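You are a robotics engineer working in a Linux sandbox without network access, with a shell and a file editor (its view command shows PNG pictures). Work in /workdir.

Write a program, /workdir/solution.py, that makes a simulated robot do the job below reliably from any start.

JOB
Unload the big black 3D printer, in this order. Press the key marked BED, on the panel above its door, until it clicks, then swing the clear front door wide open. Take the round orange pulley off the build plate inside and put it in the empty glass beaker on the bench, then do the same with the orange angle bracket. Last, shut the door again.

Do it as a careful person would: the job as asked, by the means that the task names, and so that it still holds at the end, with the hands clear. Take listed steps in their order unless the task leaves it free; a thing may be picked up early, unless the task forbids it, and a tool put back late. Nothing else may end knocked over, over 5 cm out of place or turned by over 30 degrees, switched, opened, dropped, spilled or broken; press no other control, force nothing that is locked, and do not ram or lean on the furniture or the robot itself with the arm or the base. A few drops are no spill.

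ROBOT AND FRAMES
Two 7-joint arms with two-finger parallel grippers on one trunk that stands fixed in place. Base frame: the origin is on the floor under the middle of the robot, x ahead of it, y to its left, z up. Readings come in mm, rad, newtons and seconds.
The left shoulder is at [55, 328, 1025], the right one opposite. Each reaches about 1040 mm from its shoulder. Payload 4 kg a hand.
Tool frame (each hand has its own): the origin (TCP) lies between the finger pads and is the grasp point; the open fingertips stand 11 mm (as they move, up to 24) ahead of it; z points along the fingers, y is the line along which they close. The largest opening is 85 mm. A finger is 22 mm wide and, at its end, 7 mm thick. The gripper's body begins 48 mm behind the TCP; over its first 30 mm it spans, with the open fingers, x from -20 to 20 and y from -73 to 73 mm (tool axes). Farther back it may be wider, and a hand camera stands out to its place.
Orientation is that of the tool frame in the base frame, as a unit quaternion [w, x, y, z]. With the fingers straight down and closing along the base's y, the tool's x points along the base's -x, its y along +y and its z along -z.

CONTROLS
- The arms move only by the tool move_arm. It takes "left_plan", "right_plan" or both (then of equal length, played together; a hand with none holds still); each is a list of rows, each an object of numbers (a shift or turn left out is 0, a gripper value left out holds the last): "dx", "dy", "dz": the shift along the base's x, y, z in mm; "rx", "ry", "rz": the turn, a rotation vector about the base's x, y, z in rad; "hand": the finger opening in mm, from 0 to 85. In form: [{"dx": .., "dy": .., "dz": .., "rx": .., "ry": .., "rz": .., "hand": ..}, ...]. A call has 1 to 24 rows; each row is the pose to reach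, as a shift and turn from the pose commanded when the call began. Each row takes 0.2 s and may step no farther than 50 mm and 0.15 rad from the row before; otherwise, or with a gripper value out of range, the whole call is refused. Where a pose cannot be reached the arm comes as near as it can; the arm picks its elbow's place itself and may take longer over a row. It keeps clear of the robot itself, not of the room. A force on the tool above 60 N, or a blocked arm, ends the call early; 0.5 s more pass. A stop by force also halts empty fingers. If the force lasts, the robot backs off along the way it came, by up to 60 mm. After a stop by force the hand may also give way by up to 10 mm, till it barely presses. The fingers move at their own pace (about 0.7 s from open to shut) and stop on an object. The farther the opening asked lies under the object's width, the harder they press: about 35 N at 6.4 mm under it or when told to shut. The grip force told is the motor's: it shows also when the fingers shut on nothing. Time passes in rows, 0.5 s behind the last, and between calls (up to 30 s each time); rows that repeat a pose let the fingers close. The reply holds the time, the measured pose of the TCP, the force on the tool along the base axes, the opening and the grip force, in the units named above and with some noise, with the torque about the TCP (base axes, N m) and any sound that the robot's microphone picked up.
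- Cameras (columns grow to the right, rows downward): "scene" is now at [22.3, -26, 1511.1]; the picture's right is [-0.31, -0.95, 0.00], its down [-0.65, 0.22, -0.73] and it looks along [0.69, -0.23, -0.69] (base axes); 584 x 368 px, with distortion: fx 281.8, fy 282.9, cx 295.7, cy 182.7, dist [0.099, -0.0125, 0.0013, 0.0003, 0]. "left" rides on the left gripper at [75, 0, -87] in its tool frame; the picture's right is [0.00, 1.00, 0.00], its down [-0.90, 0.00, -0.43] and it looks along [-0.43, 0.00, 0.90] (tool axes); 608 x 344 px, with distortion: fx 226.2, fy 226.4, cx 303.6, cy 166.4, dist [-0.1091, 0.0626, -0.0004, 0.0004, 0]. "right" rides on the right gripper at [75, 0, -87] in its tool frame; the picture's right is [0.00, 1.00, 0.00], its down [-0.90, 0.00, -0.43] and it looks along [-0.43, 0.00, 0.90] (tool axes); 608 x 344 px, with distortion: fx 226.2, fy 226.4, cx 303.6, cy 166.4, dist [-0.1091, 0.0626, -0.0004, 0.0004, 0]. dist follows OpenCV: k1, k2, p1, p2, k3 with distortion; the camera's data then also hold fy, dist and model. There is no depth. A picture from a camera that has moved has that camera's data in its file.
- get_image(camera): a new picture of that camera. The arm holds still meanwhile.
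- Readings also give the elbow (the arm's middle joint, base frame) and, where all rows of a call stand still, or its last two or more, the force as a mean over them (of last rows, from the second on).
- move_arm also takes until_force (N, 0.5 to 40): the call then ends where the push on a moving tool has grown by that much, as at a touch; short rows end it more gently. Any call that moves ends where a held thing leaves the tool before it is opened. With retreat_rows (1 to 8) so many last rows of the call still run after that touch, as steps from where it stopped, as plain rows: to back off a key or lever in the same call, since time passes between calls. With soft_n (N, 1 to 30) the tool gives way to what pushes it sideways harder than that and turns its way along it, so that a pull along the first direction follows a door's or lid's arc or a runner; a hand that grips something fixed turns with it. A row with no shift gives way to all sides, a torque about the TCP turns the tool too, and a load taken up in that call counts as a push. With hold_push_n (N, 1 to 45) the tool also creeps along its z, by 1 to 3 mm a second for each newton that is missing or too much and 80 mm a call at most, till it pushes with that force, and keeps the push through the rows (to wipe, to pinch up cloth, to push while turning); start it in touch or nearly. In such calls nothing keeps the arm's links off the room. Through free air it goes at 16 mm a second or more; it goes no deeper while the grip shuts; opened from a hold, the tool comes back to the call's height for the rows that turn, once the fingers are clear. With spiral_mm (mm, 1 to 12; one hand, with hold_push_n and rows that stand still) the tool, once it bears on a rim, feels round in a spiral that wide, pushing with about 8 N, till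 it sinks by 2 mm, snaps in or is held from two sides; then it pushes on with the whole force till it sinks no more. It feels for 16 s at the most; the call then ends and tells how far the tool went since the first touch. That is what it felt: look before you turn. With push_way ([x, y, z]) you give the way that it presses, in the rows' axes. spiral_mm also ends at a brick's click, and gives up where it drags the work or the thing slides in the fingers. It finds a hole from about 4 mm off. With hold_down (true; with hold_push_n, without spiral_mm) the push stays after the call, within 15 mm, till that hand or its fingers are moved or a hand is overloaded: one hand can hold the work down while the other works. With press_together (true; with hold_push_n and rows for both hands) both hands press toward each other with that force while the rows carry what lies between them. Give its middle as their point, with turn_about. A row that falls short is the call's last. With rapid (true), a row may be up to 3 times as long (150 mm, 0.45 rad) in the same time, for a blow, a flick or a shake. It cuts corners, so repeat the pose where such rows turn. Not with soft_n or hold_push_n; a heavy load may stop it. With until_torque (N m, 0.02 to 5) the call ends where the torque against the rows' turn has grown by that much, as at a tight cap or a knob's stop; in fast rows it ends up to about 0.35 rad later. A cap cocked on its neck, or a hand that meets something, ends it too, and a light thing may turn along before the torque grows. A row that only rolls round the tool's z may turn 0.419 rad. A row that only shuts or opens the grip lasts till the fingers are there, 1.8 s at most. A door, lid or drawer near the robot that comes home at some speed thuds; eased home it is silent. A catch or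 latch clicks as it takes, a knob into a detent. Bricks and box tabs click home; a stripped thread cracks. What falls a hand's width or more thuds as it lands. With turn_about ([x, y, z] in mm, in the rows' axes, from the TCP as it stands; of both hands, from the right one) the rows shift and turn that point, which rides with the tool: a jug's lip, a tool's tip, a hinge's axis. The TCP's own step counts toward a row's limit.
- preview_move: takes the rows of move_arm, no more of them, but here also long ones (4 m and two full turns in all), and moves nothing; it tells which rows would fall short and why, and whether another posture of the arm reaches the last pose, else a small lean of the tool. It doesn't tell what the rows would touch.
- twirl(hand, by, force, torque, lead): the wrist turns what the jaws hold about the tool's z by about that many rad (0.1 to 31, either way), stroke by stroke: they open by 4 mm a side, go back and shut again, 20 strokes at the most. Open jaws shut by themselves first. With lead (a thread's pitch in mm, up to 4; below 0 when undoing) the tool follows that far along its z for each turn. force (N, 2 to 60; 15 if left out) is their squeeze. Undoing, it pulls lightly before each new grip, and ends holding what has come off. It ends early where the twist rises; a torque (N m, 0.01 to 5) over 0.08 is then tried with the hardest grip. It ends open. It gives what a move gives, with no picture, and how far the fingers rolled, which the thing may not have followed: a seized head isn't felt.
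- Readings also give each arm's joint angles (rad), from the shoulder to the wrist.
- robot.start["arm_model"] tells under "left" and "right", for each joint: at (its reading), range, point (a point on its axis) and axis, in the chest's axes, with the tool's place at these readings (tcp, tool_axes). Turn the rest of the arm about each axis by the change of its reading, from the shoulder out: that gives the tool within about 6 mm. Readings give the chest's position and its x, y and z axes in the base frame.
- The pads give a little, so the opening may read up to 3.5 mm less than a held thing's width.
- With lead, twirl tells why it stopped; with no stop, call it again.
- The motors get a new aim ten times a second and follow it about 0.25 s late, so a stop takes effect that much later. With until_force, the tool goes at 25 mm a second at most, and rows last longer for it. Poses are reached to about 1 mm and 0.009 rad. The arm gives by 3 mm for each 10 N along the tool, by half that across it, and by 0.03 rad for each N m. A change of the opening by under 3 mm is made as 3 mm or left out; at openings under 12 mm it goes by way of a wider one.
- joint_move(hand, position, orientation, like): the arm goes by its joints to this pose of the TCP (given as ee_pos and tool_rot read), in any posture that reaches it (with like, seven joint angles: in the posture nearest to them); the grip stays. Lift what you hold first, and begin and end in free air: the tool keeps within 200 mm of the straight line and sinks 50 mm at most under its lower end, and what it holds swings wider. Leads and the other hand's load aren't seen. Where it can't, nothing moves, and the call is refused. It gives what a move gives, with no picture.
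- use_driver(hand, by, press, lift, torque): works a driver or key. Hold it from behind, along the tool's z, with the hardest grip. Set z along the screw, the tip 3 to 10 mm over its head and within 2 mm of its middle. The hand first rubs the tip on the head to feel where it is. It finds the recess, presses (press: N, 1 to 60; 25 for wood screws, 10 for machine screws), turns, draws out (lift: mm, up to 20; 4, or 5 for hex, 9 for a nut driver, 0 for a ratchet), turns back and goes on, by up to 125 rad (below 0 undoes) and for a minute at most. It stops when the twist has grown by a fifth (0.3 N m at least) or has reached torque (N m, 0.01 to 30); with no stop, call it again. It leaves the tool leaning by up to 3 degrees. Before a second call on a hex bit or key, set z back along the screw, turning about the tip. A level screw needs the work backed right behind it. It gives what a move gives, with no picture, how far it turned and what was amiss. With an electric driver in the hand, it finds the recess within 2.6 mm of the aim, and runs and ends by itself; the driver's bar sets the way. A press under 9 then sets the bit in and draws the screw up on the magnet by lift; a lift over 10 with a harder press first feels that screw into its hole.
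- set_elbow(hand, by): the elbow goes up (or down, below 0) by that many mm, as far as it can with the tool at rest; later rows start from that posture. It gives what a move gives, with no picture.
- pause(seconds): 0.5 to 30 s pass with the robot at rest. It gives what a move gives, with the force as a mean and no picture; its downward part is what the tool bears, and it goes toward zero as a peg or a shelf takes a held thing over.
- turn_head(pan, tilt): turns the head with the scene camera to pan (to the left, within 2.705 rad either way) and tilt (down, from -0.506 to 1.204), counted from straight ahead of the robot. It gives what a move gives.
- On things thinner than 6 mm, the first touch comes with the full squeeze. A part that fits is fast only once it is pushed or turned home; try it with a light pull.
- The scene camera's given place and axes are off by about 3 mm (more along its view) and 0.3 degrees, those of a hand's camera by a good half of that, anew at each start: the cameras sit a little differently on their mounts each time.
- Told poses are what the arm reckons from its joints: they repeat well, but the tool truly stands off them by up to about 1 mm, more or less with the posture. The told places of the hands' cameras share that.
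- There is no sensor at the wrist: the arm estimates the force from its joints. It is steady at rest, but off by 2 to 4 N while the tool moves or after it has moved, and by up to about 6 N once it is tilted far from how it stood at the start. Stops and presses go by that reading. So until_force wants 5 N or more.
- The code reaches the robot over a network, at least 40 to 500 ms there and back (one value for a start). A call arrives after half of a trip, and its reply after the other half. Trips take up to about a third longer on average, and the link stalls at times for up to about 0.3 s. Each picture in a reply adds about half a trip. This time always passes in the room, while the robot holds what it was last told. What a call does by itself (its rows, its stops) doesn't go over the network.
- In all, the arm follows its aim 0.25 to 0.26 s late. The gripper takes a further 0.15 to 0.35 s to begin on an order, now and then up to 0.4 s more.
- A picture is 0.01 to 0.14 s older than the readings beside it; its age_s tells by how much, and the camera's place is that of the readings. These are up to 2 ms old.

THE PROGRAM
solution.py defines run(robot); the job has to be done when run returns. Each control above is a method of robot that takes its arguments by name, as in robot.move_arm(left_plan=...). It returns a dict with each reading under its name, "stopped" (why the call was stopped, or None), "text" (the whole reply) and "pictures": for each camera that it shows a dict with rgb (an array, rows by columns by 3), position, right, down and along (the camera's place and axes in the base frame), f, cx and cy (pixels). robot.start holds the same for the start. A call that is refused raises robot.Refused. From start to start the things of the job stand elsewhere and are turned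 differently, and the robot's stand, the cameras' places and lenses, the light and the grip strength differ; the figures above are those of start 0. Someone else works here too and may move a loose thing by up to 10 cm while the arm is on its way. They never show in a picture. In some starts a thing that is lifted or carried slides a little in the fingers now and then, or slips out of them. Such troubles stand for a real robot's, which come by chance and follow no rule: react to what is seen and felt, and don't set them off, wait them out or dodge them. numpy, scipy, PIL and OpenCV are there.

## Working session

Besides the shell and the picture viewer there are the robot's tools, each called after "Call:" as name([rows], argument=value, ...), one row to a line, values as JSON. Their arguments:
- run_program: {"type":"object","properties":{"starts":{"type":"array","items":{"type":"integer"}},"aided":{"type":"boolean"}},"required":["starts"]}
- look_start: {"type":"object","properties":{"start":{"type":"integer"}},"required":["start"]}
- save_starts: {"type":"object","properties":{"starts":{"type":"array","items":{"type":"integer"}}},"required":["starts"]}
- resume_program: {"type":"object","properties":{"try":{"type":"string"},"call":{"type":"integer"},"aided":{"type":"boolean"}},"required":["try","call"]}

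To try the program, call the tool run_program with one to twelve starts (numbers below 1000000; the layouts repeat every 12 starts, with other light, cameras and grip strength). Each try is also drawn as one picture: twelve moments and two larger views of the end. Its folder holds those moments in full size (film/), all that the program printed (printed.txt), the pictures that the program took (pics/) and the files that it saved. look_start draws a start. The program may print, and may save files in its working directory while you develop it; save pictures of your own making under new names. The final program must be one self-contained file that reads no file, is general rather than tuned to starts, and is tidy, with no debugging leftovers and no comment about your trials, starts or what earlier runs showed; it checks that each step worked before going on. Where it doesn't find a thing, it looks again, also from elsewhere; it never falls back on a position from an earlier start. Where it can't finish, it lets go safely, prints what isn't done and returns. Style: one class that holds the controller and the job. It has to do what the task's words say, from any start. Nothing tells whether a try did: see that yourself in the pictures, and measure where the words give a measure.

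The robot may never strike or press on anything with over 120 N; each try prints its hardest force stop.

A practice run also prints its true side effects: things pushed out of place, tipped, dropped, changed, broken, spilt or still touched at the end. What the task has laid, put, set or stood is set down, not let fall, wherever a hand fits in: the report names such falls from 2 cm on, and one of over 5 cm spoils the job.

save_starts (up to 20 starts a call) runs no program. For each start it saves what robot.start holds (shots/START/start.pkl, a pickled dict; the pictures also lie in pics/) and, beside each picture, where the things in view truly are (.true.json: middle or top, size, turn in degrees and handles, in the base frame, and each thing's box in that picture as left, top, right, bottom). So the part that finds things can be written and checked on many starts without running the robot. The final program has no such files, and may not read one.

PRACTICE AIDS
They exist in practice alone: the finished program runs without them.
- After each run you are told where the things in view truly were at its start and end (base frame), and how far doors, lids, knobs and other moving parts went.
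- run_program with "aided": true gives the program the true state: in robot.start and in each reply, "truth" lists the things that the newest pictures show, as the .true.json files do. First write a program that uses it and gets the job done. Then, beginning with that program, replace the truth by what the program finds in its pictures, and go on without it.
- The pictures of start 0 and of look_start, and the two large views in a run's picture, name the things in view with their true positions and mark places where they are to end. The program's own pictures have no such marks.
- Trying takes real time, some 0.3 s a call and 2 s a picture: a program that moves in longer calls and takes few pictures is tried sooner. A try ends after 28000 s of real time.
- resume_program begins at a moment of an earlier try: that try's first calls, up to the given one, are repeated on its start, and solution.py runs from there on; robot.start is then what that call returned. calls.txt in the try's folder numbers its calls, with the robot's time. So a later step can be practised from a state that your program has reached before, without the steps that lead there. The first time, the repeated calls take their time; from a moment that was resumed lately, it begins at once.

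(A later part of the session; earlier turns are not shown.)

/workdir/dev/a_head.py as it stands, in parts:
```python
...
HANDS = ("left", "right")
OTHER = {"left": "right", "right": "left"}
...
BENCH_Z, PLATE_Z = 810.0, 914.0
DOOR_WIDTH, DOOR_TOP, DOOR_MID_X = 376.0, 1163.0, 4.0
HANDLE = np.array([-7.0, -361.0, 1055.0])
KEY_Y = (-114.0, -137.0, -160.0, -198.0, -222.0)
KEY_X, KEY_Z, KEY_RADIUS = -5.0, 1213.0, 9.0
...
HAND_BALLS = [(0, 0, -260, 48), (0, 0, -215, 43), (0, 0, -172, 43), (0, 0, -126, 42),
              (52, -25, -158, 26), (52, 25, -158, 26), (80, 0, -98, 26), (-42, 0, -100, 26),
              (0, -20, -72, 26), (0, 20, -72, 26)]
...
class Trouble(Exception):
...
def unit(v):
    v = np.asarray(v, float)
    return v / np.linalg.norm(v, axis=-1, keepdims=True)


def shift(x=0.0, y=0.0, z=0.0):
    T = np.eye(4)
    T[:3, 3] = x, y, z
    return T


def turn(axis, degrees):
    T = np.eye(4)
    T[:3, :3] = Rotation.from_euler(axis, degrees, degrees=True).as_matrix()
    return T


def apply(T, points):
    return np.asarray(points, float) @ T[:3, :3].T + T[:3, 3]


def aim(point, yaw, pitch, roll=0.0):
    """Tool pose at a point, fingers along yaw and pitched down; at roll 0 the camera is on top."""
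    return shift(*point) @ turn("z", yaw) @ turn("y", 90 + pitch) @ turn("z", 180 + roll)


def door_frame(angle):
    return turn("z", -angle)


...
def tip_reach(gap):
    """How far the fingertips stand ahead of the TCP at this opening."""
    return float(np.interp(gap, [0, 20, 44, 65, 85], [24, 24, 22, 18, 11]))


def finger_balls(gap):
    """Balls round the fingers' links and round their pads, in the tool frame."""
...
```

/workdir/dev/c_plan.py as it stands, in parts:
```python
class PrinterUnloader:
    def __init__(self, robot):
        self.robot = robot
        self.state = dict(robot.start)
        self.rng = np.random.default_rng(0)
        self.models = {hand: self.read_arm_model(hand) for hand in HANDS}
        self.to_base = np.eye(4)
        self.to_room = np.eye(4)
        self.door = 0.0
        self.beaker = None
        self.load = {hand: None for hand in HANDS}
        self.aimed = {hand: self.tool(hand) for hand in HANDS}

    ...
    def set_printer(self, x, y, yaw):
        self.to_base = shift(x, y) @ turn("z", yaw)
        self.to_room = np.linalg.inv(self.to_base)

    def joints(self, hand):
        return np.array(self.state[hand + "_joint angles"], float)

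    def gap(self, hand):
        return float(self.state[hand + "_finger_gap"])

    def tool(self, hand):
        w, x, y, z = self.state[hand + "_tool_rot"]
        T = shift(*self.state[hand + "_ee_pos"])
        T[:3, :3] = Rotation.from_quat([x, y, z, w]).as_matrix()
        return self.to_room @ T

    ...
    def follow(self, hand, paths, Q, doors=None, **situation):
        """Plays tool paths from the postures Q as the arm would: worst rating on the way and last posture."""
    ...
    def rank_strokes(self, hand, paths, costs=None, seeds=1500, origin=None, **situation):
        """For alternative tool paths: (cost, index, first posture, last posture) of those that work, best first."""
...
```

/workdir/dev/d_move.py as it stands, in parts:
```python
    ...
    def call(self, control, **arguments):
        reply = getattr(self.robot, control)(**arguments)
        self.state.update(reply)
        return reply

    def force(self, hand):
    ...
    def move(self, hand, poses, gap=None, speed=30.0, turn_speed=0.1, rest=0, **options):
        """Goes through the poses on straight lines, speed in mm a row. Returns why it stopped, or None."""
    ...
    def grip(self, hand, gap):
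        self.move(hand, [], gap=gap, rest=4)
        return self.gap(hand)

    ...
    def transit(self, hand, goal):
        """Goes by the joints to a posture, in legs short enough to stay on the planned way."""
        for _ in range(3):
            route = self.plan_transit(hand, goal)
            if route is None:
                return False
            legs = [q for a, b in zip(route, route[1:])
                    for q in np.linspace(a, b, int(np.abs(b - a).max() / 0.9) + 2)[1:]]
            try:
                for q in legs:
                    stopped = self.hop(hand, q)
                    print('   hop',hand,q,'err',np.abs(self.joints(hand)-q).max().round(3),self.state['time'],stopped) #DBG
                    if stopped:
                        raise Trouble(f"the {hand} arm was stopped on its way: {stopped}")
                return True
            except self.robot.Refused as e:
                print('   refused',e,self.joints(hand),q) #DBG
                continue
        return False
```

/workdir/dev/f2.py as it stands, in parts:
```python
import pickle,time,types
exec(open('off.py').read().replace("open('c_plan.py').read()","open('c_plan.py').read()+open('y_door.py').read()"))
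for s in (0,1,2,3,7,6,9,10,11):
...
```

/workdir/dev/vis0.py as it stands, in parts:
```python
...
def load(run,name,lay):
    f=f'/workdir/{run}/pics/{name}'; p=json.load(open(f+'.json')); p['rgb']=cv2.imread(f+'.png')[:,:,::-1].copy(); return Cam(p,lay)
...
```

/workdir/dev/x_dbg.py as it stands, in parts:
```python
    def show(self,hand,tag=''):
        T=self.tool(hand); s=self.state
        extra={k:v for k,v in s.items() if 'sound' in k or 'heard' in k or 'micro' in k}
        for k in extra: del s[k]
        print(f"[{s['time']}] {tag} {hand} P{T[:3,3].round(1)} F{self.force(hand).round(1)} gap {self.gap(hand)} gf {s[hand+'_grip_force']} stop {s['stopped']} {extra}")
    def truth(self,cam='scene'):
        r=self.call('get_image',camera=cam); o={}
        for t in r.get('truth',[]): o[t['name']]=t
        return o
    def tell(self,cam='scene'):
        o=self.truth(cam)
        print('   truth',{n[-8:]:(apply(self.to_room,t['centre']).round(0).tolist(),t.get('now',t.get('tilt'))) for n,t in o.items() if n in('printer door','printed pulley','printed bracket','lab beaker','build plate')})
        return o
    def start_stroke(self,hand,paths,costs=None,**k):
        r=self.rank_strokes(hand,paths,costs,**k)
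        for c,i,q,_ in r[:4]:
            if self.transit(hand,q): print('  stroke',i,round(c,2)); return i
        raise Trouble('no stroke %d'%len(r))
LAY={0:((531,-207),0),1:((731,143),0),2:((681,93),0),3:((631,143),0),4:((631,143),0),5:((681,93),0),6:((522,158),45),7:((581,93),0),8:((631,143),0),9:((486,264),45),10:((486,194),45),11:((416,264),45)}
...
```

View /workdir/pics/m.png

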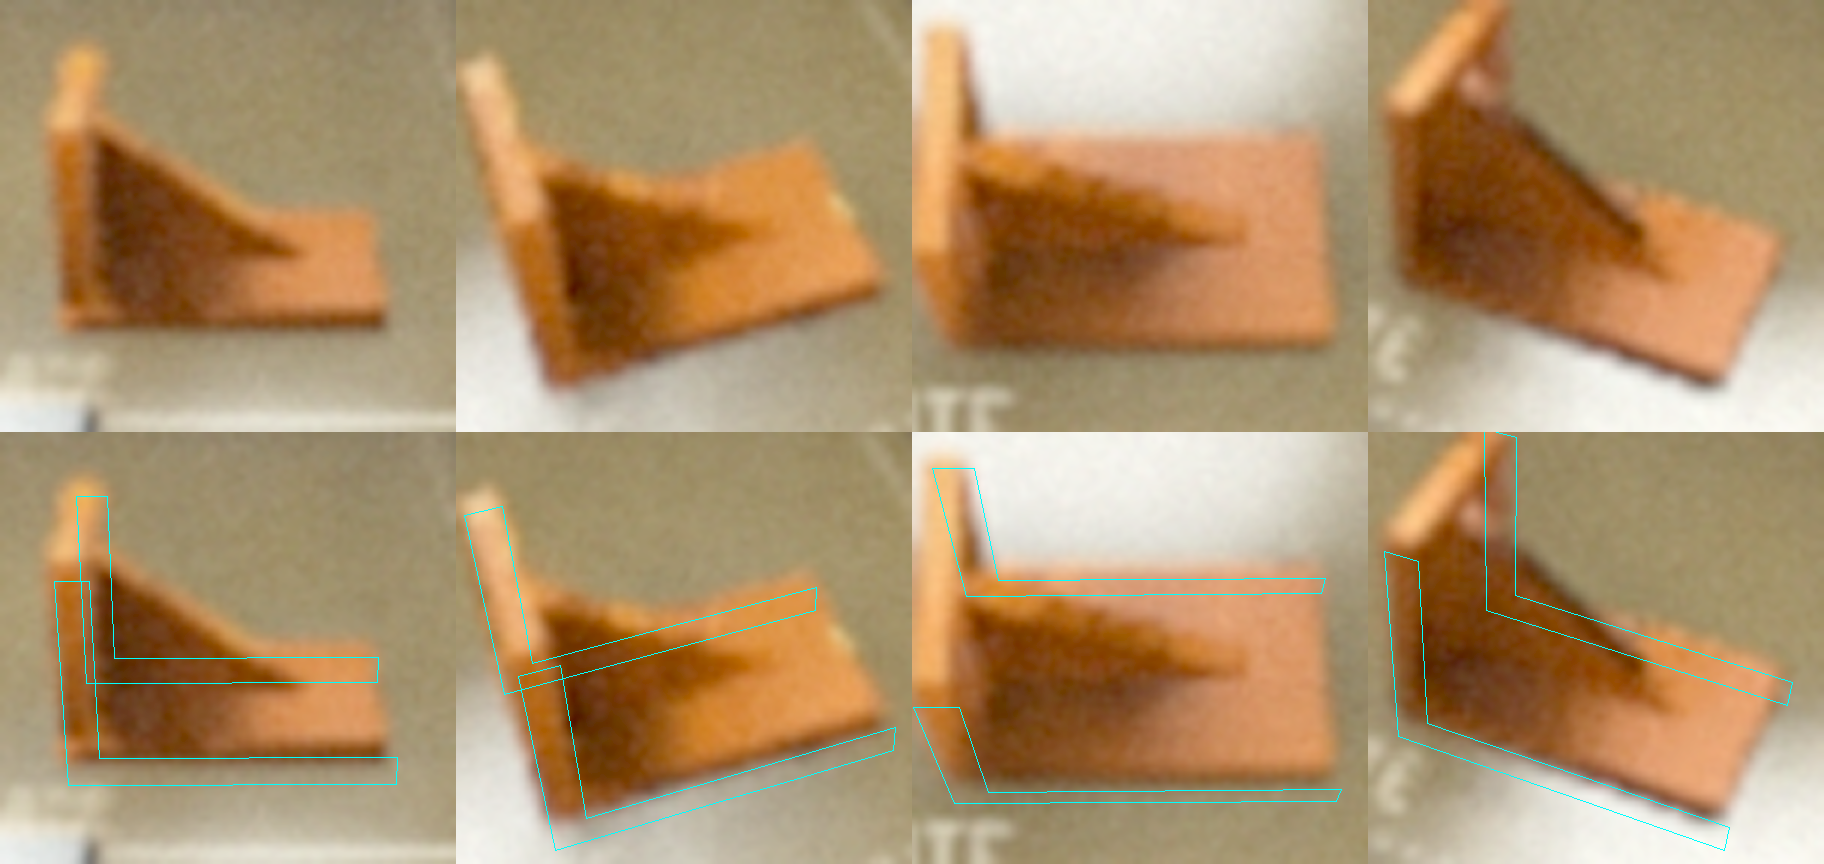

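```bash
cd /workdir/dev; cat > b_parts.py <<'E'
def box_corners(xs, ys, zs):
    return np.array(list(itertools.product(xs, ys, zs)), float)


# The parts as convex pieces, with the origin in the middle of the face they were printed on.
CIRCLE = np.array([(np.cos(a), np.sin(a), 0) for a in np.linspace(0, 2 * np.pi, 24, endpoint=False)])
SHAPES = {
    "pulley": [np.vstack([22 * CIRCLE, 22 * CIRCLE + (0, 0, 20)])],
    "bracket": [box_corners((-15, 15), (20, 25), (0, 35)), box_corners((-15, 15), (-25, 25), (0, 4)),
                np.array([(x, y, z) for x in (-2, 2) for y, z in ((20, 4), (20, 31), (-16, 4))], float)],
}
BEAKER_INNER, BEAKER_OUTER, BEAKER_RIM_Z = 33.0, 36.0, BENCH_Z + 95
DOOR_OPEN = 110.0


E
cat > g_job.py <<'E'
    # ---------------------------------------------------------------- moving about

    def enter_stroke(self, hand, paths, ranked, **situation):
        """Goes to the beginning of the best tool path that works from the posture reached; gives its index."""
        for _, index, first, _ in self.distinct(ranked, 6):
            if not self.transit(hand, first):
                continue
            for _ in range(2):
                if self.follow(hand, np.array([paths[index]]), self.joints(hand), **situation)[0][0] > -0.25:
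                    return index
                print('   refollow bad') #DBG
                self.transit(hand, first)
        raise Trouble(f"the {hand} arm finds no free way")

    @staticmethod
    def distinct(ranked, count):
        kept = []
        for entry in ranked:
            if len(kept) < count and all(np.abs(entry[2] - other[2]).max() > 0.35 for other in kept):
                kept.append(entry)
        return kept

    def begin(self, hand, paths, costs=None, seeds=1500, **situation):
        return self.enter_stroke(hand, paths, self.rank_strokes(hand, paths, costs, seeds, **situation), **situation)

    def park(self, hand):
        """Takes an arm out of the way, to its own side of the robot."""
        if self.parked[hand]:
            return
        side = 1 if hand == "left" else -1
        spots = [(60 + 330 * np.cos(a), side * (330 + 330 * np.sin(a)), z) for a in (1.5, 1.9, 2.3) for z in (1150, 1280)]
        self.begin(hand, [[self.to_room @ aim(spot, yaw, 75)] for spot in spots for yaw in (-90, 0, 90, 180)])
        self.parked[hand] = True

    def take_turn(self, hand):
        self.park(OTHER[hand])
        self.parked[hand] = False

    # ---------------------------------------------------------------- the key

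    def press_key(self):
        def path(view):
            lead = tip_reach(0) * np.cos(np.radians(view[1])) + 11 * np.sin(np.radians(view[1]))
            rise = (tip_reach(0) * np.sin(np.radians(view[1])) - 11 * np.cos(np.radians(view[1]))) * (view[1] > 0)
            touch = aim((KEY_X - lead, KEY_Y[2] - 2, KEY_Z + rise), *view)
            return [shift(x=-d) @ touch for d in (80, 45, 10, -3)]

        views = list(itertools.product((0,), (0, 12, 24), (0, 180)))
        paths, costs = [path(view) for view in views], [view[2] / 600 for view in views]
        situation = {"gap": 0, "touching": True}
        best = {hand: self.rank_strokes(hand, paths, costs, partner=False, **situation) for hand in HANDS}
        hand = min(HANDS, key=lambda h: best[h][0][0] + 0.4 * (h == "left") if best[h] else np.inf)
        self.take_turn(hand)
        self.grip(hand, 0)
        index = self.begin(hand, paths, costs, **situation)
        far, _, near, pressed = paths[index]
        for push in (10, 16):
            self.move(hand, [far])
            self.refine_printer(hand)
            self.move(hand, [near], speed=20)
            self.move(hand, [shift(x=6) @ pressed], speed=2, until_force=push)
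            clicked = "click" in self.heard
            self.show(hand,'key %s %s'%(views[index],self.heard)) #DBG
            self.move(hand, [far], speed=20)
            if clicked or "click" in self.heard:
                return
        raise Trouble("the BED key does not click")

    # ---------------------------------------------------------------- the door

    @staticmethod
    def door_holds(by_edge):
        """Ways to hold the door, as (kind, tool pose on the shut door)."""
        holds = []
        for pitch, roll in list(itertools.product((0, 15, 30, 40), (0, 180))) + [(50, 180), (60, 180)]:
            lead = tip_reach(8) * np.cos(np.radians(pitch)) + 11 * np.sin(np.radians(pitch))
            holds.append(("handle", aim((-1 - lead, HANDLE[1], HANDLE[2] + pitch / 3), 0, pitch, roll)))
        if by_edge:
            places = [(360, 35), (360, 55)] + list(itertools.product((345, 290, 230), (55, 72, 90, 110)))
            holds += [("edge", aim((DOOR_MID_X, -radius, DOOR_TOP - 2), 90, pitch, roll))
                      for (radius, pitch), roll in itertools.product(places, (0, 180))]
        return holds

    def door_strokes(self, begin, end):
        """Holds, their tool paths (come, swing, leave) and the situation along these."""
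        holds = self.door_holds(min(begin, end) > 20)
        swing = np.linspace(begin, end, int(abs(end - begin) / 6) + 2).tolist()
        angles, backs = [begin] * 2 + swing + [end] * 2, [55, 28] + [0] * len(swing) + [28, 55]
        paths = [[door_frame(angle) @ hold @ shift(z=-back) for angle, back in zip(angles, backs)] for _, hold in holds]
        return holds, paths, {"doors": angles, "gap": 30, "touching": True}

    def plan_swing(self, wide):
        """The cheapest series of (hand, from, to) that swings the shut door this wide, or None."""
        stops = [0, 25, 40, 55, 70, wide]
        best = {0: (0.0, [])}
        for end in stops[1:]:
            for begin in [angle for angle in best if end - angle >= 20]:
                _, paths, situation = self.door_strokes(begin, end)
                for hand in HANDS:
                    ranked = self.rank_strokes(hand, paths, seeds=1200, partner=False, **situation)
                    if ranked:
                        cost = best[begin][0] + 0.3 + ranked[0][0] ** 2
                        if end not in best or cost < best[end][0]:
                            best[end] = (cost, best[begin][1] + [(hand, begin, end)])
        return best[wide][1] if wide in best else None

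    def swing_door(self, hand, end):
        self.take_turn(hand)
        self.grip(hand, 36)
        holds, paths, situation = self.door_strokes(self.door, end)
        index = self.begin(hand, paths, seeds=3000, **situation)
        kind, hold = holds[index]
        print('  door',hand,kind,index,self.door,end) #DBG
        self.move(hand, [door_frame(self.door) @ hold @ shift(z=-8)], speed=15)
        if self.door == 0:
            self.move(hand, [shift(x=9) @ hold], speed=2, until_force=6)
            self.show(hand,'touch') #DBG
            hold = shift(x=self.tool(hand)[0, 3] - 3 - hold[0, 3]) @ hold
        self.move(hand, [door_frame(self.door) @ hold], speed=3)
        if not 2 < self.grip(hand, 0) < 13:
            raise Trouble("the fingers miss the door")
        self.show(hand,'pinched') #DBG
        if kind == "edge":
            self.grip(hand, 14)
        for stop in np.linspace(self.door, end, int(abs(end - self.door) / 25) + 2)[1:]:
            angles = np.linspace(self.door, stop, int(abs(stop - self.door) / 2.5) + 2)[1:]
            stopped = self.move(hand, [door_frame(angle) @ hold for angle in angles])
            self.show(hand,'%.0f %s'%(stop,self.heard)) #DBG
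            if stopped:
                raise Trouble(f"the door does not swing: {stopped}")
            self.door = float(stop)
        if not 2 < self.grip(hand, 0) < 13:
            raise Trouble("the door has left the fingers")
        self.grip(hand, 36)
        self.move(hand, [door_frame(end) @ hold @ shift(z=-55)], speed=15)

    # ---------------------------------------------------------------- the parts

    @staticmethod
    def grasps(name, part):
        """Ways to take a part that lies on the plate: (tool pose, width gripped, cost)."""
        heading = np.degrees(np.arctan2(part[1, 0], part[0, 0]))
        ways = []
        for pitch in (25, 35, 43):
            sin, cos = np.sin(np.radians(pitch)), np.cos(np.radians(pitch))
            if name == "pulley":
                tips = [(shift(*part[:3, 3]) @ turn("z", yaw) @ aim((11 * sin, 0, 4 + 11 * cos), 0, pitch), 44)
                        for yaw in range(-45, 46, 15)]
            else:
                flip = 0 if abs(heading) < 90 else 180
                tips = [(part @ shift(y=22.5) @ turn("z", flip) @ aim((-3.5 - 11 * sin, 0, 31 - 11 * cos), 0, pitch), 5)]
            ways += [(tip @ shift(z=-tip_reach(width)), width, (43 - pitch) / 60) for tip, width in tips]
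        return ways

    def pick_paths(self, name, part):
        ways = self.grasps(name, part)
        paths = []
        for grasp, _, _ in ways:
            back = -unit(grasp[:3, 2] * (1, 1, 0))
            paths.append([shift(*(back * d + (0, 0, z))) @ grasp for d, z in ((70, 32), (35, 25), (0, 0), (0, 25), (35, 32), (70, 32))])
        return ways, paths

    def release_poses(self, points, gap, views):
        """For each view, the tool pose that has the held points as deep in the beaker as the hand allows,
        that depth, and the part's play to the glass."""
        links, _ = finger_balls(gap)
        pads = [(x, s * (gap / 2 + 3.7), tip_reach(gap) - back, 4)
                for s in (-1, 1) for x in (-8, 0, 8) for back in range(3, 40, 7)]
        balls = np.array(HAND_BALLS + links + pads, float)
        result = []
        for view in views:
            T = aim((0, 0, 0), *view)
            held, centres = apply(T, points), apply(T, balls[:, :3])
            middle, radius = cv2.minEnclosingCircle(held[:, :2].astype(np.float32))
            off_wall = np.abs(np.linalg.norm(centres[:, :2] - middle, axis=1) - (BEAKER_INNER + BEAKER_OUTER) / 2)
            reach = balls[:, 3] + 6
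            over_rim = np.where(off_wall < reach, np.sqrt(np.maximum(reach ** 2 - off_wall ** 2, 0)) - centres[:, 2], -99)
            height = max(over_rim.max(), -held[:, 2].min() - 66)
            result.append((shift(self.beaker[0] - middle[0], self.beaker[1] - middle[1], BEAKER_RIM_Z + height) @ T,
                           -height - held[:, 2].min(), BEAKER_INNER - radius))
        return result

    def place_paths(self, points, width):
        views = list(itertools.product(range(-90, 91, 15), range(20, 91, 10), range(0, 360, 30)))
        poses = self.release_poses(points, width + 8, views)
        chosen = [k for k, (_, depth, play) in enumerate(poses) if play > 3.5 and depth > -3]
        paths = [[shift(z=poses[k][1] + 22) @ poses[k][0], poses[k][0]] for k in chosen]
        costs = [-poses[k][1] / 25 - min(poses[k][2], 9) / 5 for k in chosen]
        return [views[k] for k in chosen], paths, costs, [poses[k][1:] for k in chosen]

    def choose_carrier(self, name, part):
        ways, paths = self.pick_paths(name, part)
        totals = {}
        for hand in HANDS:
            picks = self.rank_strokes(hand, paths, [way[2] for way in ways], gap=ways[0][1] + 24, touching=True, partner=False)
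            if picks:
                grasp, width, _ = ways[picks[0][1]]
                points = apply(np.linalg.inv(grasp) @ part, np.vstack(SHAPES[name]))
                views, lowerings, costs, info = self.place_paths(points, width)
                places = self.rank_strokes(hand, lowerings, costs, gap=width + 8, touching=True, partner=False)
                if places:
                    totals[hand] = picks[0][0] + places[0][0]
                    print('  carrier',name,hand,round(picks[0][0],2),round(places[0][0],2),views[places[0][1]],np.round(info[places[0][1]],1)) #DBG
        if not totals:
            raise Trouble(f"no arm reaches both the {name} and the beaker")
        return min(totals, key=totals.get)

    def unload(self, name):
        self.find_beaker()
        part = self.find_part(name)
        hand = self.choose_carrier(name, part)
        self.take_turn(hand)
        for _ in range(3):
            ways, paths = self.pick_paths(name, part)
            self.grip(hand, ways[0][1] + 24)
            index = self.begin(hand, paths, [way[2] for way in ways], touching=True)
            seen = self.find_part(name, hand)
            if np.linalg.norm(seen[:3, 3] - part[:3, 3]) > 5:
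                print('  MOVED',seen[:3,3]) #DBG
                part = seen
                continue
            grasp, width, _ = ways[index]
            self.move(hand, paths[index][1:3], speed=10)
            self.grip(hand, 0)
            self.show(hand,'gripped') #DBG
            stopped = self.move(hand, paths[index][3:], speed=10)
            self.show(hand,'lifted') #DBG
            part = self.find_part(name, hand)
            print('   in hand',apply(np.linalg.inv(self.tool(hand)),part[:3,3])) #DBG
            if self.gap(hand) > 2:
                break
        in_hand = np.linalg.inv(self.tool(hand)) @ part
        points = apply(in_hand, np.vstack(SHAPES[name]))
        middle = (points.min(0) + points.max(0)) / 2
        self.load[hand] = (*middle, np.linalg.norm(points - middle, axis=1).max())
        for _ in range(3):
            views, paths, costs, info = self.place_paths(points, width)
            index = self.begin(hand, paths, costs, gap=width + 8, touching=True)
            before = self.beaker
            self.find_beaker(hand)
            print('   place',views[index],info[index],'in hand',apply(np.linalg.inv(self.tool(hand)),self.find_part(name, hand)[:3,3]),self.gap(hand)) #DBG
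            if np.linalg.norm(before - self.beaker) < 3:
                break
            print('  BEAKER MOVED',self.beaker) #DBG
        self.move(hand, paths[index][1:], speed=4, until_force=6)
        self.show(hand,'lowered') #DBG
        self.grip(hand, width + 8)
        print('  heard',self.heard) #DBG
        self.load[hand] = None
        self.move(hand, paths[index][:1], speed=10)
        self.tell(hand) #DBG

    def work(self):
        self.find_printer()
        self.find_beaker()
        self.press_key()
        swings = self.plan_swing(DOOR_OPEN)
        print(swings) #DBG
        for hand, _, end in swings:
            self.swing_door(hand, end)
        for name in SHAPES:
            self.unload(name)
        for hand, end, _ in swings[::-1]:
            self.swing_door(hand, end)
        self.park(hand)

E
cat > v_aided.py <<'E'
    def find_printer(self):
        d=[t for t in self.state['truth'] if t['name']=='printer door'][0]
        k=[t for t in self.state['truth'] if t['name']=='printer bed key'][0]
        self.set_printer(d['pivot'][0],d['pivot'][1],np.degrees(np.arctan2(k['axis'][1],k['axis'][0])))
        self.known={t['name']:t for t in self.state['truth']}
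    def refine_printer(self,hand): self.call('get_image',camera=hand)
    def find_beaker(self,cam='scene'):
        self.known.update(self.truth(cam)); self.beaker=apply(self.to_room,self.known['lab beaker']['centre'])[:2]
    def find_part(self,name,cam='scene'):
        self.known.update(self.truth(cam)); t=self.known['printed '+name]
        if t['tilt']: print('   tilt',t['tilt'])
        return self.to_room@shift(*t['centre'])@turn('z',t['yaw']+90)@shift(z=-t['size'][2]/2)
E
cat > z_run.py <<'E'


def run(robot):
    PrinterUnloader(robot).work()
E
python3 - <<'E'
s=open('c_plan.py').read()
s=s.replace("        self.aimed = {","        self.parked = {hand: False for hand in HANDS}\n        self.heard = \"\"\n        self.aimed = {")
open('c_plan.py','w').write(s)
s=open('d_move.py').read()
s=s.replace("        self.state.update(reply)\n","        self.state.update(reply)\n        self.heard = str(reply.get(\"heard\", \"\"))\n")
s=s.replace("print('   hop',hand,q,'err',np.abs(self.joints(hand)-q).max().round(3),self.state['time'],stopped) #DBG","if stopped or self.heard: print('   hop',hand,q,self.state['time'],stopped,self.heard) #DBG")
open('d_move.py','w').write(s)
s=open('x_dbg.py').read()
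s=s[:s.index('    def start_stroke')]+s[s.index('LAY='):]
s=s.replace("        extra={k:v for k,v in s.items() if 'sound' in k or 'heard' in k or 'micro' in k}\n        for k in extra: del s[k]\n","").replace("stop {s['stopped']} {extra}","stop {str(s['stopped'])[:70]}")
open('x_dbg.py','w').write(s)
E
cat > off.py <<'E'
import pickle,time,types
exec(''.join(open(f).read() for f in('a_head.py','b_parts.py','c_plan.py','d_move.py','g_job.py','x_dbg.py')))
def mk(s):
    u=PrinterUnloader(types.SimpleNamespace(start=pickle.load(open(f'../shots/{s}/start.pkl','rb'))))
    u.set_printer(*LAY[s][0],LAY[s][1]); return u
E
cat > f3.py <<'E'
exec(open('off.py').read())
B={0:(102,150),1:(114,141),2:(98,139),3:(121,157),7:(93,140),6:(106,141),9:(122,151),10:(112,144),11:(117,139)}
for s in B:
    u=mk(s); t=time.time(); print('== layout',s,u.plan_swing(110),round(time.time()-t))
    u.door=110; u.beaker=np.array(B[s],float)
    for n,y in(('pulley',-143),('bracket',-233)):
        try: u.choose_carrier(n,shift(139,y,914))
        except Trouble as e: print(e)
    print(round(time.time()-t))
E
python3 f3.py
```

```text
== layout 0 [('right', 0, 25), ('right', 25, 55), ('left', 55, 110)] 4
  carrier pulley right 0.79 -1.83 (0, 50, 0) [9.5 8.8]
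  carrier bracket right 1.15 -3.01 (-30, 40, 60) [54.6  5.8]
6
== layout 1 [('right', 0, 55), ('left', 55, 110)] 5
  carrier pulley left 0.44 -1.66 (0, 50, 0) [6.1 9.2]
  carrier bracket left 0.58 -2.96 (-15, 20, 60) [39.5  9.6]
8
== layout 2 [('left', 0, 40), ('left', 40, 110)] 4
  carrier pulley left 0.53 -1.98 (-15, 80, 150) [10.6  8.9]
  carrier bracket left 0.66 -3.08 (-30, 20, 60) [39.5  9.6]
7
== layout 3 [('left', 0, 110)] 4
  carrier pulley left 0.4 -1.5 (-15, 20, 0) [5.1 9.2]
  carrier bracket left 0.54 -2.9 (-30, 20, 90) [44.6  7.3]
7
== layout 7 [('left', 0, 55), ('left', 55, 110)] 4
  carrier pulley left 0.38 -1.88 (0, 70, 0) [12.4  8.8]
  carrier bracket left 0.53 -3.04 (-30, 30, 60) [45.   7.9]
8
== layout 6 [('right', 0, 70), ('right', 70, 110)] 4
  carrier pulley left 1.48 -1.96 (-30, 80, 120) [9.6 8.9]
  carrier pulley right 0.54 -1.47 (0, 60, 240) [0.1 8.9]
  carrier bracket right 0.69 -2.86 (-30, 20, 90) [44.6  7.3]
7
== layout 9 [('right', 0, 25), ('left', 25, 110)] 5
  carrier pulley left 0.63 -1.76 (0, 70, 150) [6.  8.8]
  carrier bracket left 0.84 -0.94 (15, 50, 30) [37.1  3.8]
8
== layout 10 [('right', 0, 70), ('left', 70, 110)] 4
  carrier pulley left 0.37 -1.67 (0, 80, 210) [10.6  8.9]
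  carrier pulley right 0.47 -1.19 (0, 60, 30) [4.5 8.8]
  carrier bracket left 0.73 -2.08 (0, 50, 60) [60.7  4.1]
  carrier bracket right 0.65 -2.37 (-30, 30, 60) [45.   7.9]
7
== layout 11 [('left', 0, 40), ('left', 40, 110)] 4
  carrier pulley left 0.35 -1.72 (-30, 80, 0) [14.5  8.8]
no arm reaches both the bracket and the beaker
8
```

```bash
cd /workdir; ls; ls dev runs; wc -l dev/*.py; cat dev/a_head.py dev/b_parts.py
```

```text
dev
pics
runs
shots
solution.py
start0
truth_tab.py
dev:
a_head.py
am.py
b_parts.py
c_plan.py
d_move.py
e1.py
e2.py
e3.py
e4.py
e5.py
e6.py
f1.py
f2.py
f3.py
g_job.py
kin0.py
kin_look.py
lib0.py
mont.py
off.py
t1.py
t2.py
t3.py
t4.py
t5.py
v_aided.py
vis0.py
x_dbg.py
y_door.py
z_run.py

runs:
002_start7
003_start2
004_start1
005_start3
006_start3
007_start3
008_start3
  134 dev/a_head.py
    1 dev/am.py
   15 dev/b_parts.py
  220 dev/c_plan.py
   68 dev/d_move.py
   14 dev/e1.py
   27 dev/e2.py
   31 dev/e3.py
   21 dev/e4.py
   32 dev/e5.py
   19 dev/e6.py
   19 dev/f1.py
   18 dev/f2.py
    9 dev/f3.py
  266 dev/g_job.py
   31 dev/kin0.py
   21 dev/kin_look.py
   57 dev/lib0.py
   11 dev/mont.py
    5 dev/off.py
    5 dev/t1.py
   16 dev/t2.py
    5 dev/t3.py
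   12 dev/t4.py
   14 dev/t5.py
   12 dev/v_aided.py
   36 dev/vis0.py
   13 dev/x_dbg.py
   24 dev/y_door.py
    4 dev/z_run.py
 1160 total
import itertools

import cv2
import numpy as np
from scipy import ndimage, optimize
from scipy.spatial.transform import Rotation

HANDS = ("left", "right")
OTHER = {"left": "right", "right": "left"}

# The printer's frame: origin on the floor under the door's hinge, x into the printer, y to the left.
BENCH_Z, PLATE_Z = 810.0, 914.0
DOOR_WIDTH, DOOR_TOP, DOOR_MID_X = 376.0, 1163.0, 4.0
HANDLE = np.array([-7.0, -361.0, 1055.0])
KEY_Y = (-114.0, -137.0, -160.0, -198.0, -222.0)
KEY_X, KEY_Z, KEY_RADIUS = -5.0, 1213.0, 9.0

# Keep-out boxes as x, y and z ranges.
ROOM_BOXES = [
    [(12, 900), (-520, 2500), (0, 810)],       # bench
    [(0, 545), (0, 42), (810, 1310)],          # printer: left wall
    [(0, 545), (-418, -376), (810, 1310)],     # right wall
    [(-5, 545), (-376, 0), (1163, 1312)],      # panel and roof
    [(0, 545), (-376, 0), (810, 865)],         # floor
    [(78, 330), (-300, -76), (865, 914)],      # bed
    [(330, 545), (-376, 0), (865, 1163)],      # back
    [(110, 400), (-462, 86), (1240, 1275)],    # carrying handles
    [(10, 900), (-2500, -520), (0, 1270)],     # shelf to the right
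    [(90, 900), (-2500, -540), (1270, 1700)],  # what stands on it
    [(92, 172), (228, 338), (1015, 1160)],     # display hand
    [(100, 165), (257, 322), (810, 1015)],     # its arm
    [(-10, 900), (360, 2500), (810, 880)],     # flat things on the bench
    [(140, 900), (560, 2500), (810, 1080)],    # cartons
    [(400, 900), (300, 2500), (810, 1400)],    # display stand
    [(640, 900), (-2500, 2500), (0, 2500)],    # window
]
DOOR_BOXES = [[(1, 7), (-DOOR_WIDTH, 0), (862, DOOR_TOP)], [(-16, 2), (-365, -357), (1010, 1100)]]
CROSSBAR_BOX = [[(-90, 165), (-470, 470), (0, 742)]]

# The robot as balls. Trunk: base frame. Arm: from joint, to joint, share of the way. Hand: tool frame.
TRUNK_BALLS = np.array([(-60, 0, z, 35) for z in range(780, 1460, 55)] + [(-20, 0, 1510, 90)]
                       + [(60, y, z, 52) for y in (-330, 330) for z in (780, 850, 920)], float)
ARM_BALLS = [(1, 3, 0.0, 66), (1, 3, 0.18, 54), (1, 3, 0.34, 50), (1, 3, 0.5, 50), (1, 3, 0.66, 50),
             (1, 3, 0.82, 54), (1, 3, 1.0, 64), (3, 5, 0.22, 54), (3, 5, 0.42, 46), (3, 5, 0.62, 42),
             (3, 5, 0.8, 46), (3, 5, 1.0, 54)]
HAND_BALLS = [(0, 0, -260, 48), (0, 0, -215, 43), (0, 0, -172, 43), (0, 0, -126, 42),
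              (52, -25, -158, 26), (52, 25, -158, 26), (80, 0, -98, 26), (-42, 0, -100, 26),
              (0, -20, -72, 26), (0, 20, -72, 26)]
ARM_MARGIN, HAND_MARGIN, FINGER_MARGIN, SELF_MARGIN = 18.0, 9.0, 2.0, 22.0
JOINT_MARGIN = 0.12


class Trouble(Exception):
    pass


def unit(v):
    v = np.asarray(v, float)
    return v / np.linalg.norm(v, axis=-1, keepdims=True)


def shift(x=0.0, y=0.0, z=0.0):
    T = np.eye(4)
    T[:3, 3] = x, y, z
    return T


def turn(axis, degrees):
    T = np.eye(4)
    T[:3, :3] = Rotation.from_euler(axis, degrees, degrees=True).as_matrix()
    return T


def apply(T, points):
    return np.asarray(points, float) @ T[:3, :3].T + T[:3, 3]


def aim(point, yaw, pitch, roll=0.0):
    """Tool pose at a point, fingers along yaw and pitched down; at roll 0 the camera is on top."""
    return shift(*point) @ turn("z", yaw) @ turn("y", 90 + pitch) @ turn("z", 180 + roll)


def door_frame(angle):
    return turn("z", -angle)


def rotation_between(A, B):
    """Rotation vectors that turn the poses A into the poses B."""
    return Rotation.from_matrix(B[..., :3, :3] @ np.swapaxes(A[..., :3, :3], -1, -2)).as_rotvec()


def blend(A, B, share):
    T = np.eye(4)
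    T[:3, :3] = Rotation.from_rotvec(share * rotation_between(A, B)).as_matrix() @ A[:3, :3]
    T[:3, 3] = A[:3, 3] + share * (B[:3, 3] - A[:3, 3])
    return T


def line(A, B, steps):
    return [blend(A, B, (i + 1) / steps) for i in range(steps)]


def tip_reach(gap):
    """How far the fingertips stand ahead of the TCP at this opening."""
    return float(np.interp(gap, [0, 20, 44, 65, 85], [24, 24, 22, 18, 11]))


def finger_balls(gap):
    """Balls round the fingers' links and round their pads, in the tool frame."""
    tip, half = tip_reach(gap), gap / 2
    knuckle = np.interp(gap, [0, 44, 85], [52, 60, 64])
    links = [(0, s * y, z, r) for s in (-1, 1) for y, z, r in
             ((half + 7, tip - 46, 14), (half + 22, tip - 53, 14),
              ((half + 22 + knuckle) / 2, tip - 72, 15), (knuckle, tip - 92, 15))]
    pads = [(x, s * (half + 4), tip - back, 6) for s in (-1, 1) for x in (-6, 6) for back in (5, 21)]
    return links, pads


def box_distance(points, boxes):
    """Distance from each point to the nearest box, below 0 inside."""
    boxes = np.asarray(boxes, np.float32)
    middle, half = boxes.mean(2), (boxes[..., 1] - boxes[..., 0]) / 2
    points = points.astype(np.float32)
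    dx, dy, dz = (np.abs(points[..., k, None] - middle[:, k]) - half[:, k] for k in range(3))
    outside = np.sqrt(np.maximum(dx, 0) ** 2 + np.maximum(dy, 0) ** 2 + np.maximum(dz, 0) ** 2)
    return (outside + np.minimum(np.maximum(np.maximum(dx, dy), dz), 0)).min(-1)


def ball_distance(points, balls):
    """Distance from each point to the nearest ball."""
    squared = (points ** 2).sum(-1)[..., None] + (balls[:, :3] ** 2).sum(-1) - 2 * points @ balls[:, :3].T
    return (np.sqrt(np.maximum(squared, 0)) - balls[:, 3]).min(-1)


def box_corners(xs, ys, zs):
    return np.array(list(itertools.product(xs, ys, zs)), float)


# The parts as convex pieces, with the origin in the middle of the face they were printed on.
CIRCLE = np.array([(np.cos(a), np.sin(a), 0) for a in np.linspace(0, 2 * np.pi, 24, endpoint=False)])
SHAPES = {
    "pulley": [np.vstack([22 * CIRCLE, 22 * CIRCLE + (0, 0, 20)])],
    "bracket": [box_corners((-15, 15), (20, 25), (0, 35)), box_corners((-15, 15), (-25, 25), (0, 4)),
                np.array([(x, y, z) for x in (-2, 2) for y, z in ((20, 4), (20, 31), (-16, 4))], float)],
}
BEAKER_INNER, BEAKER_OUTER, BEAKER_RIM_Z = 33.0, 36.0, BENCH_Z + 95
DOOR_OPEN = 110.0
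```

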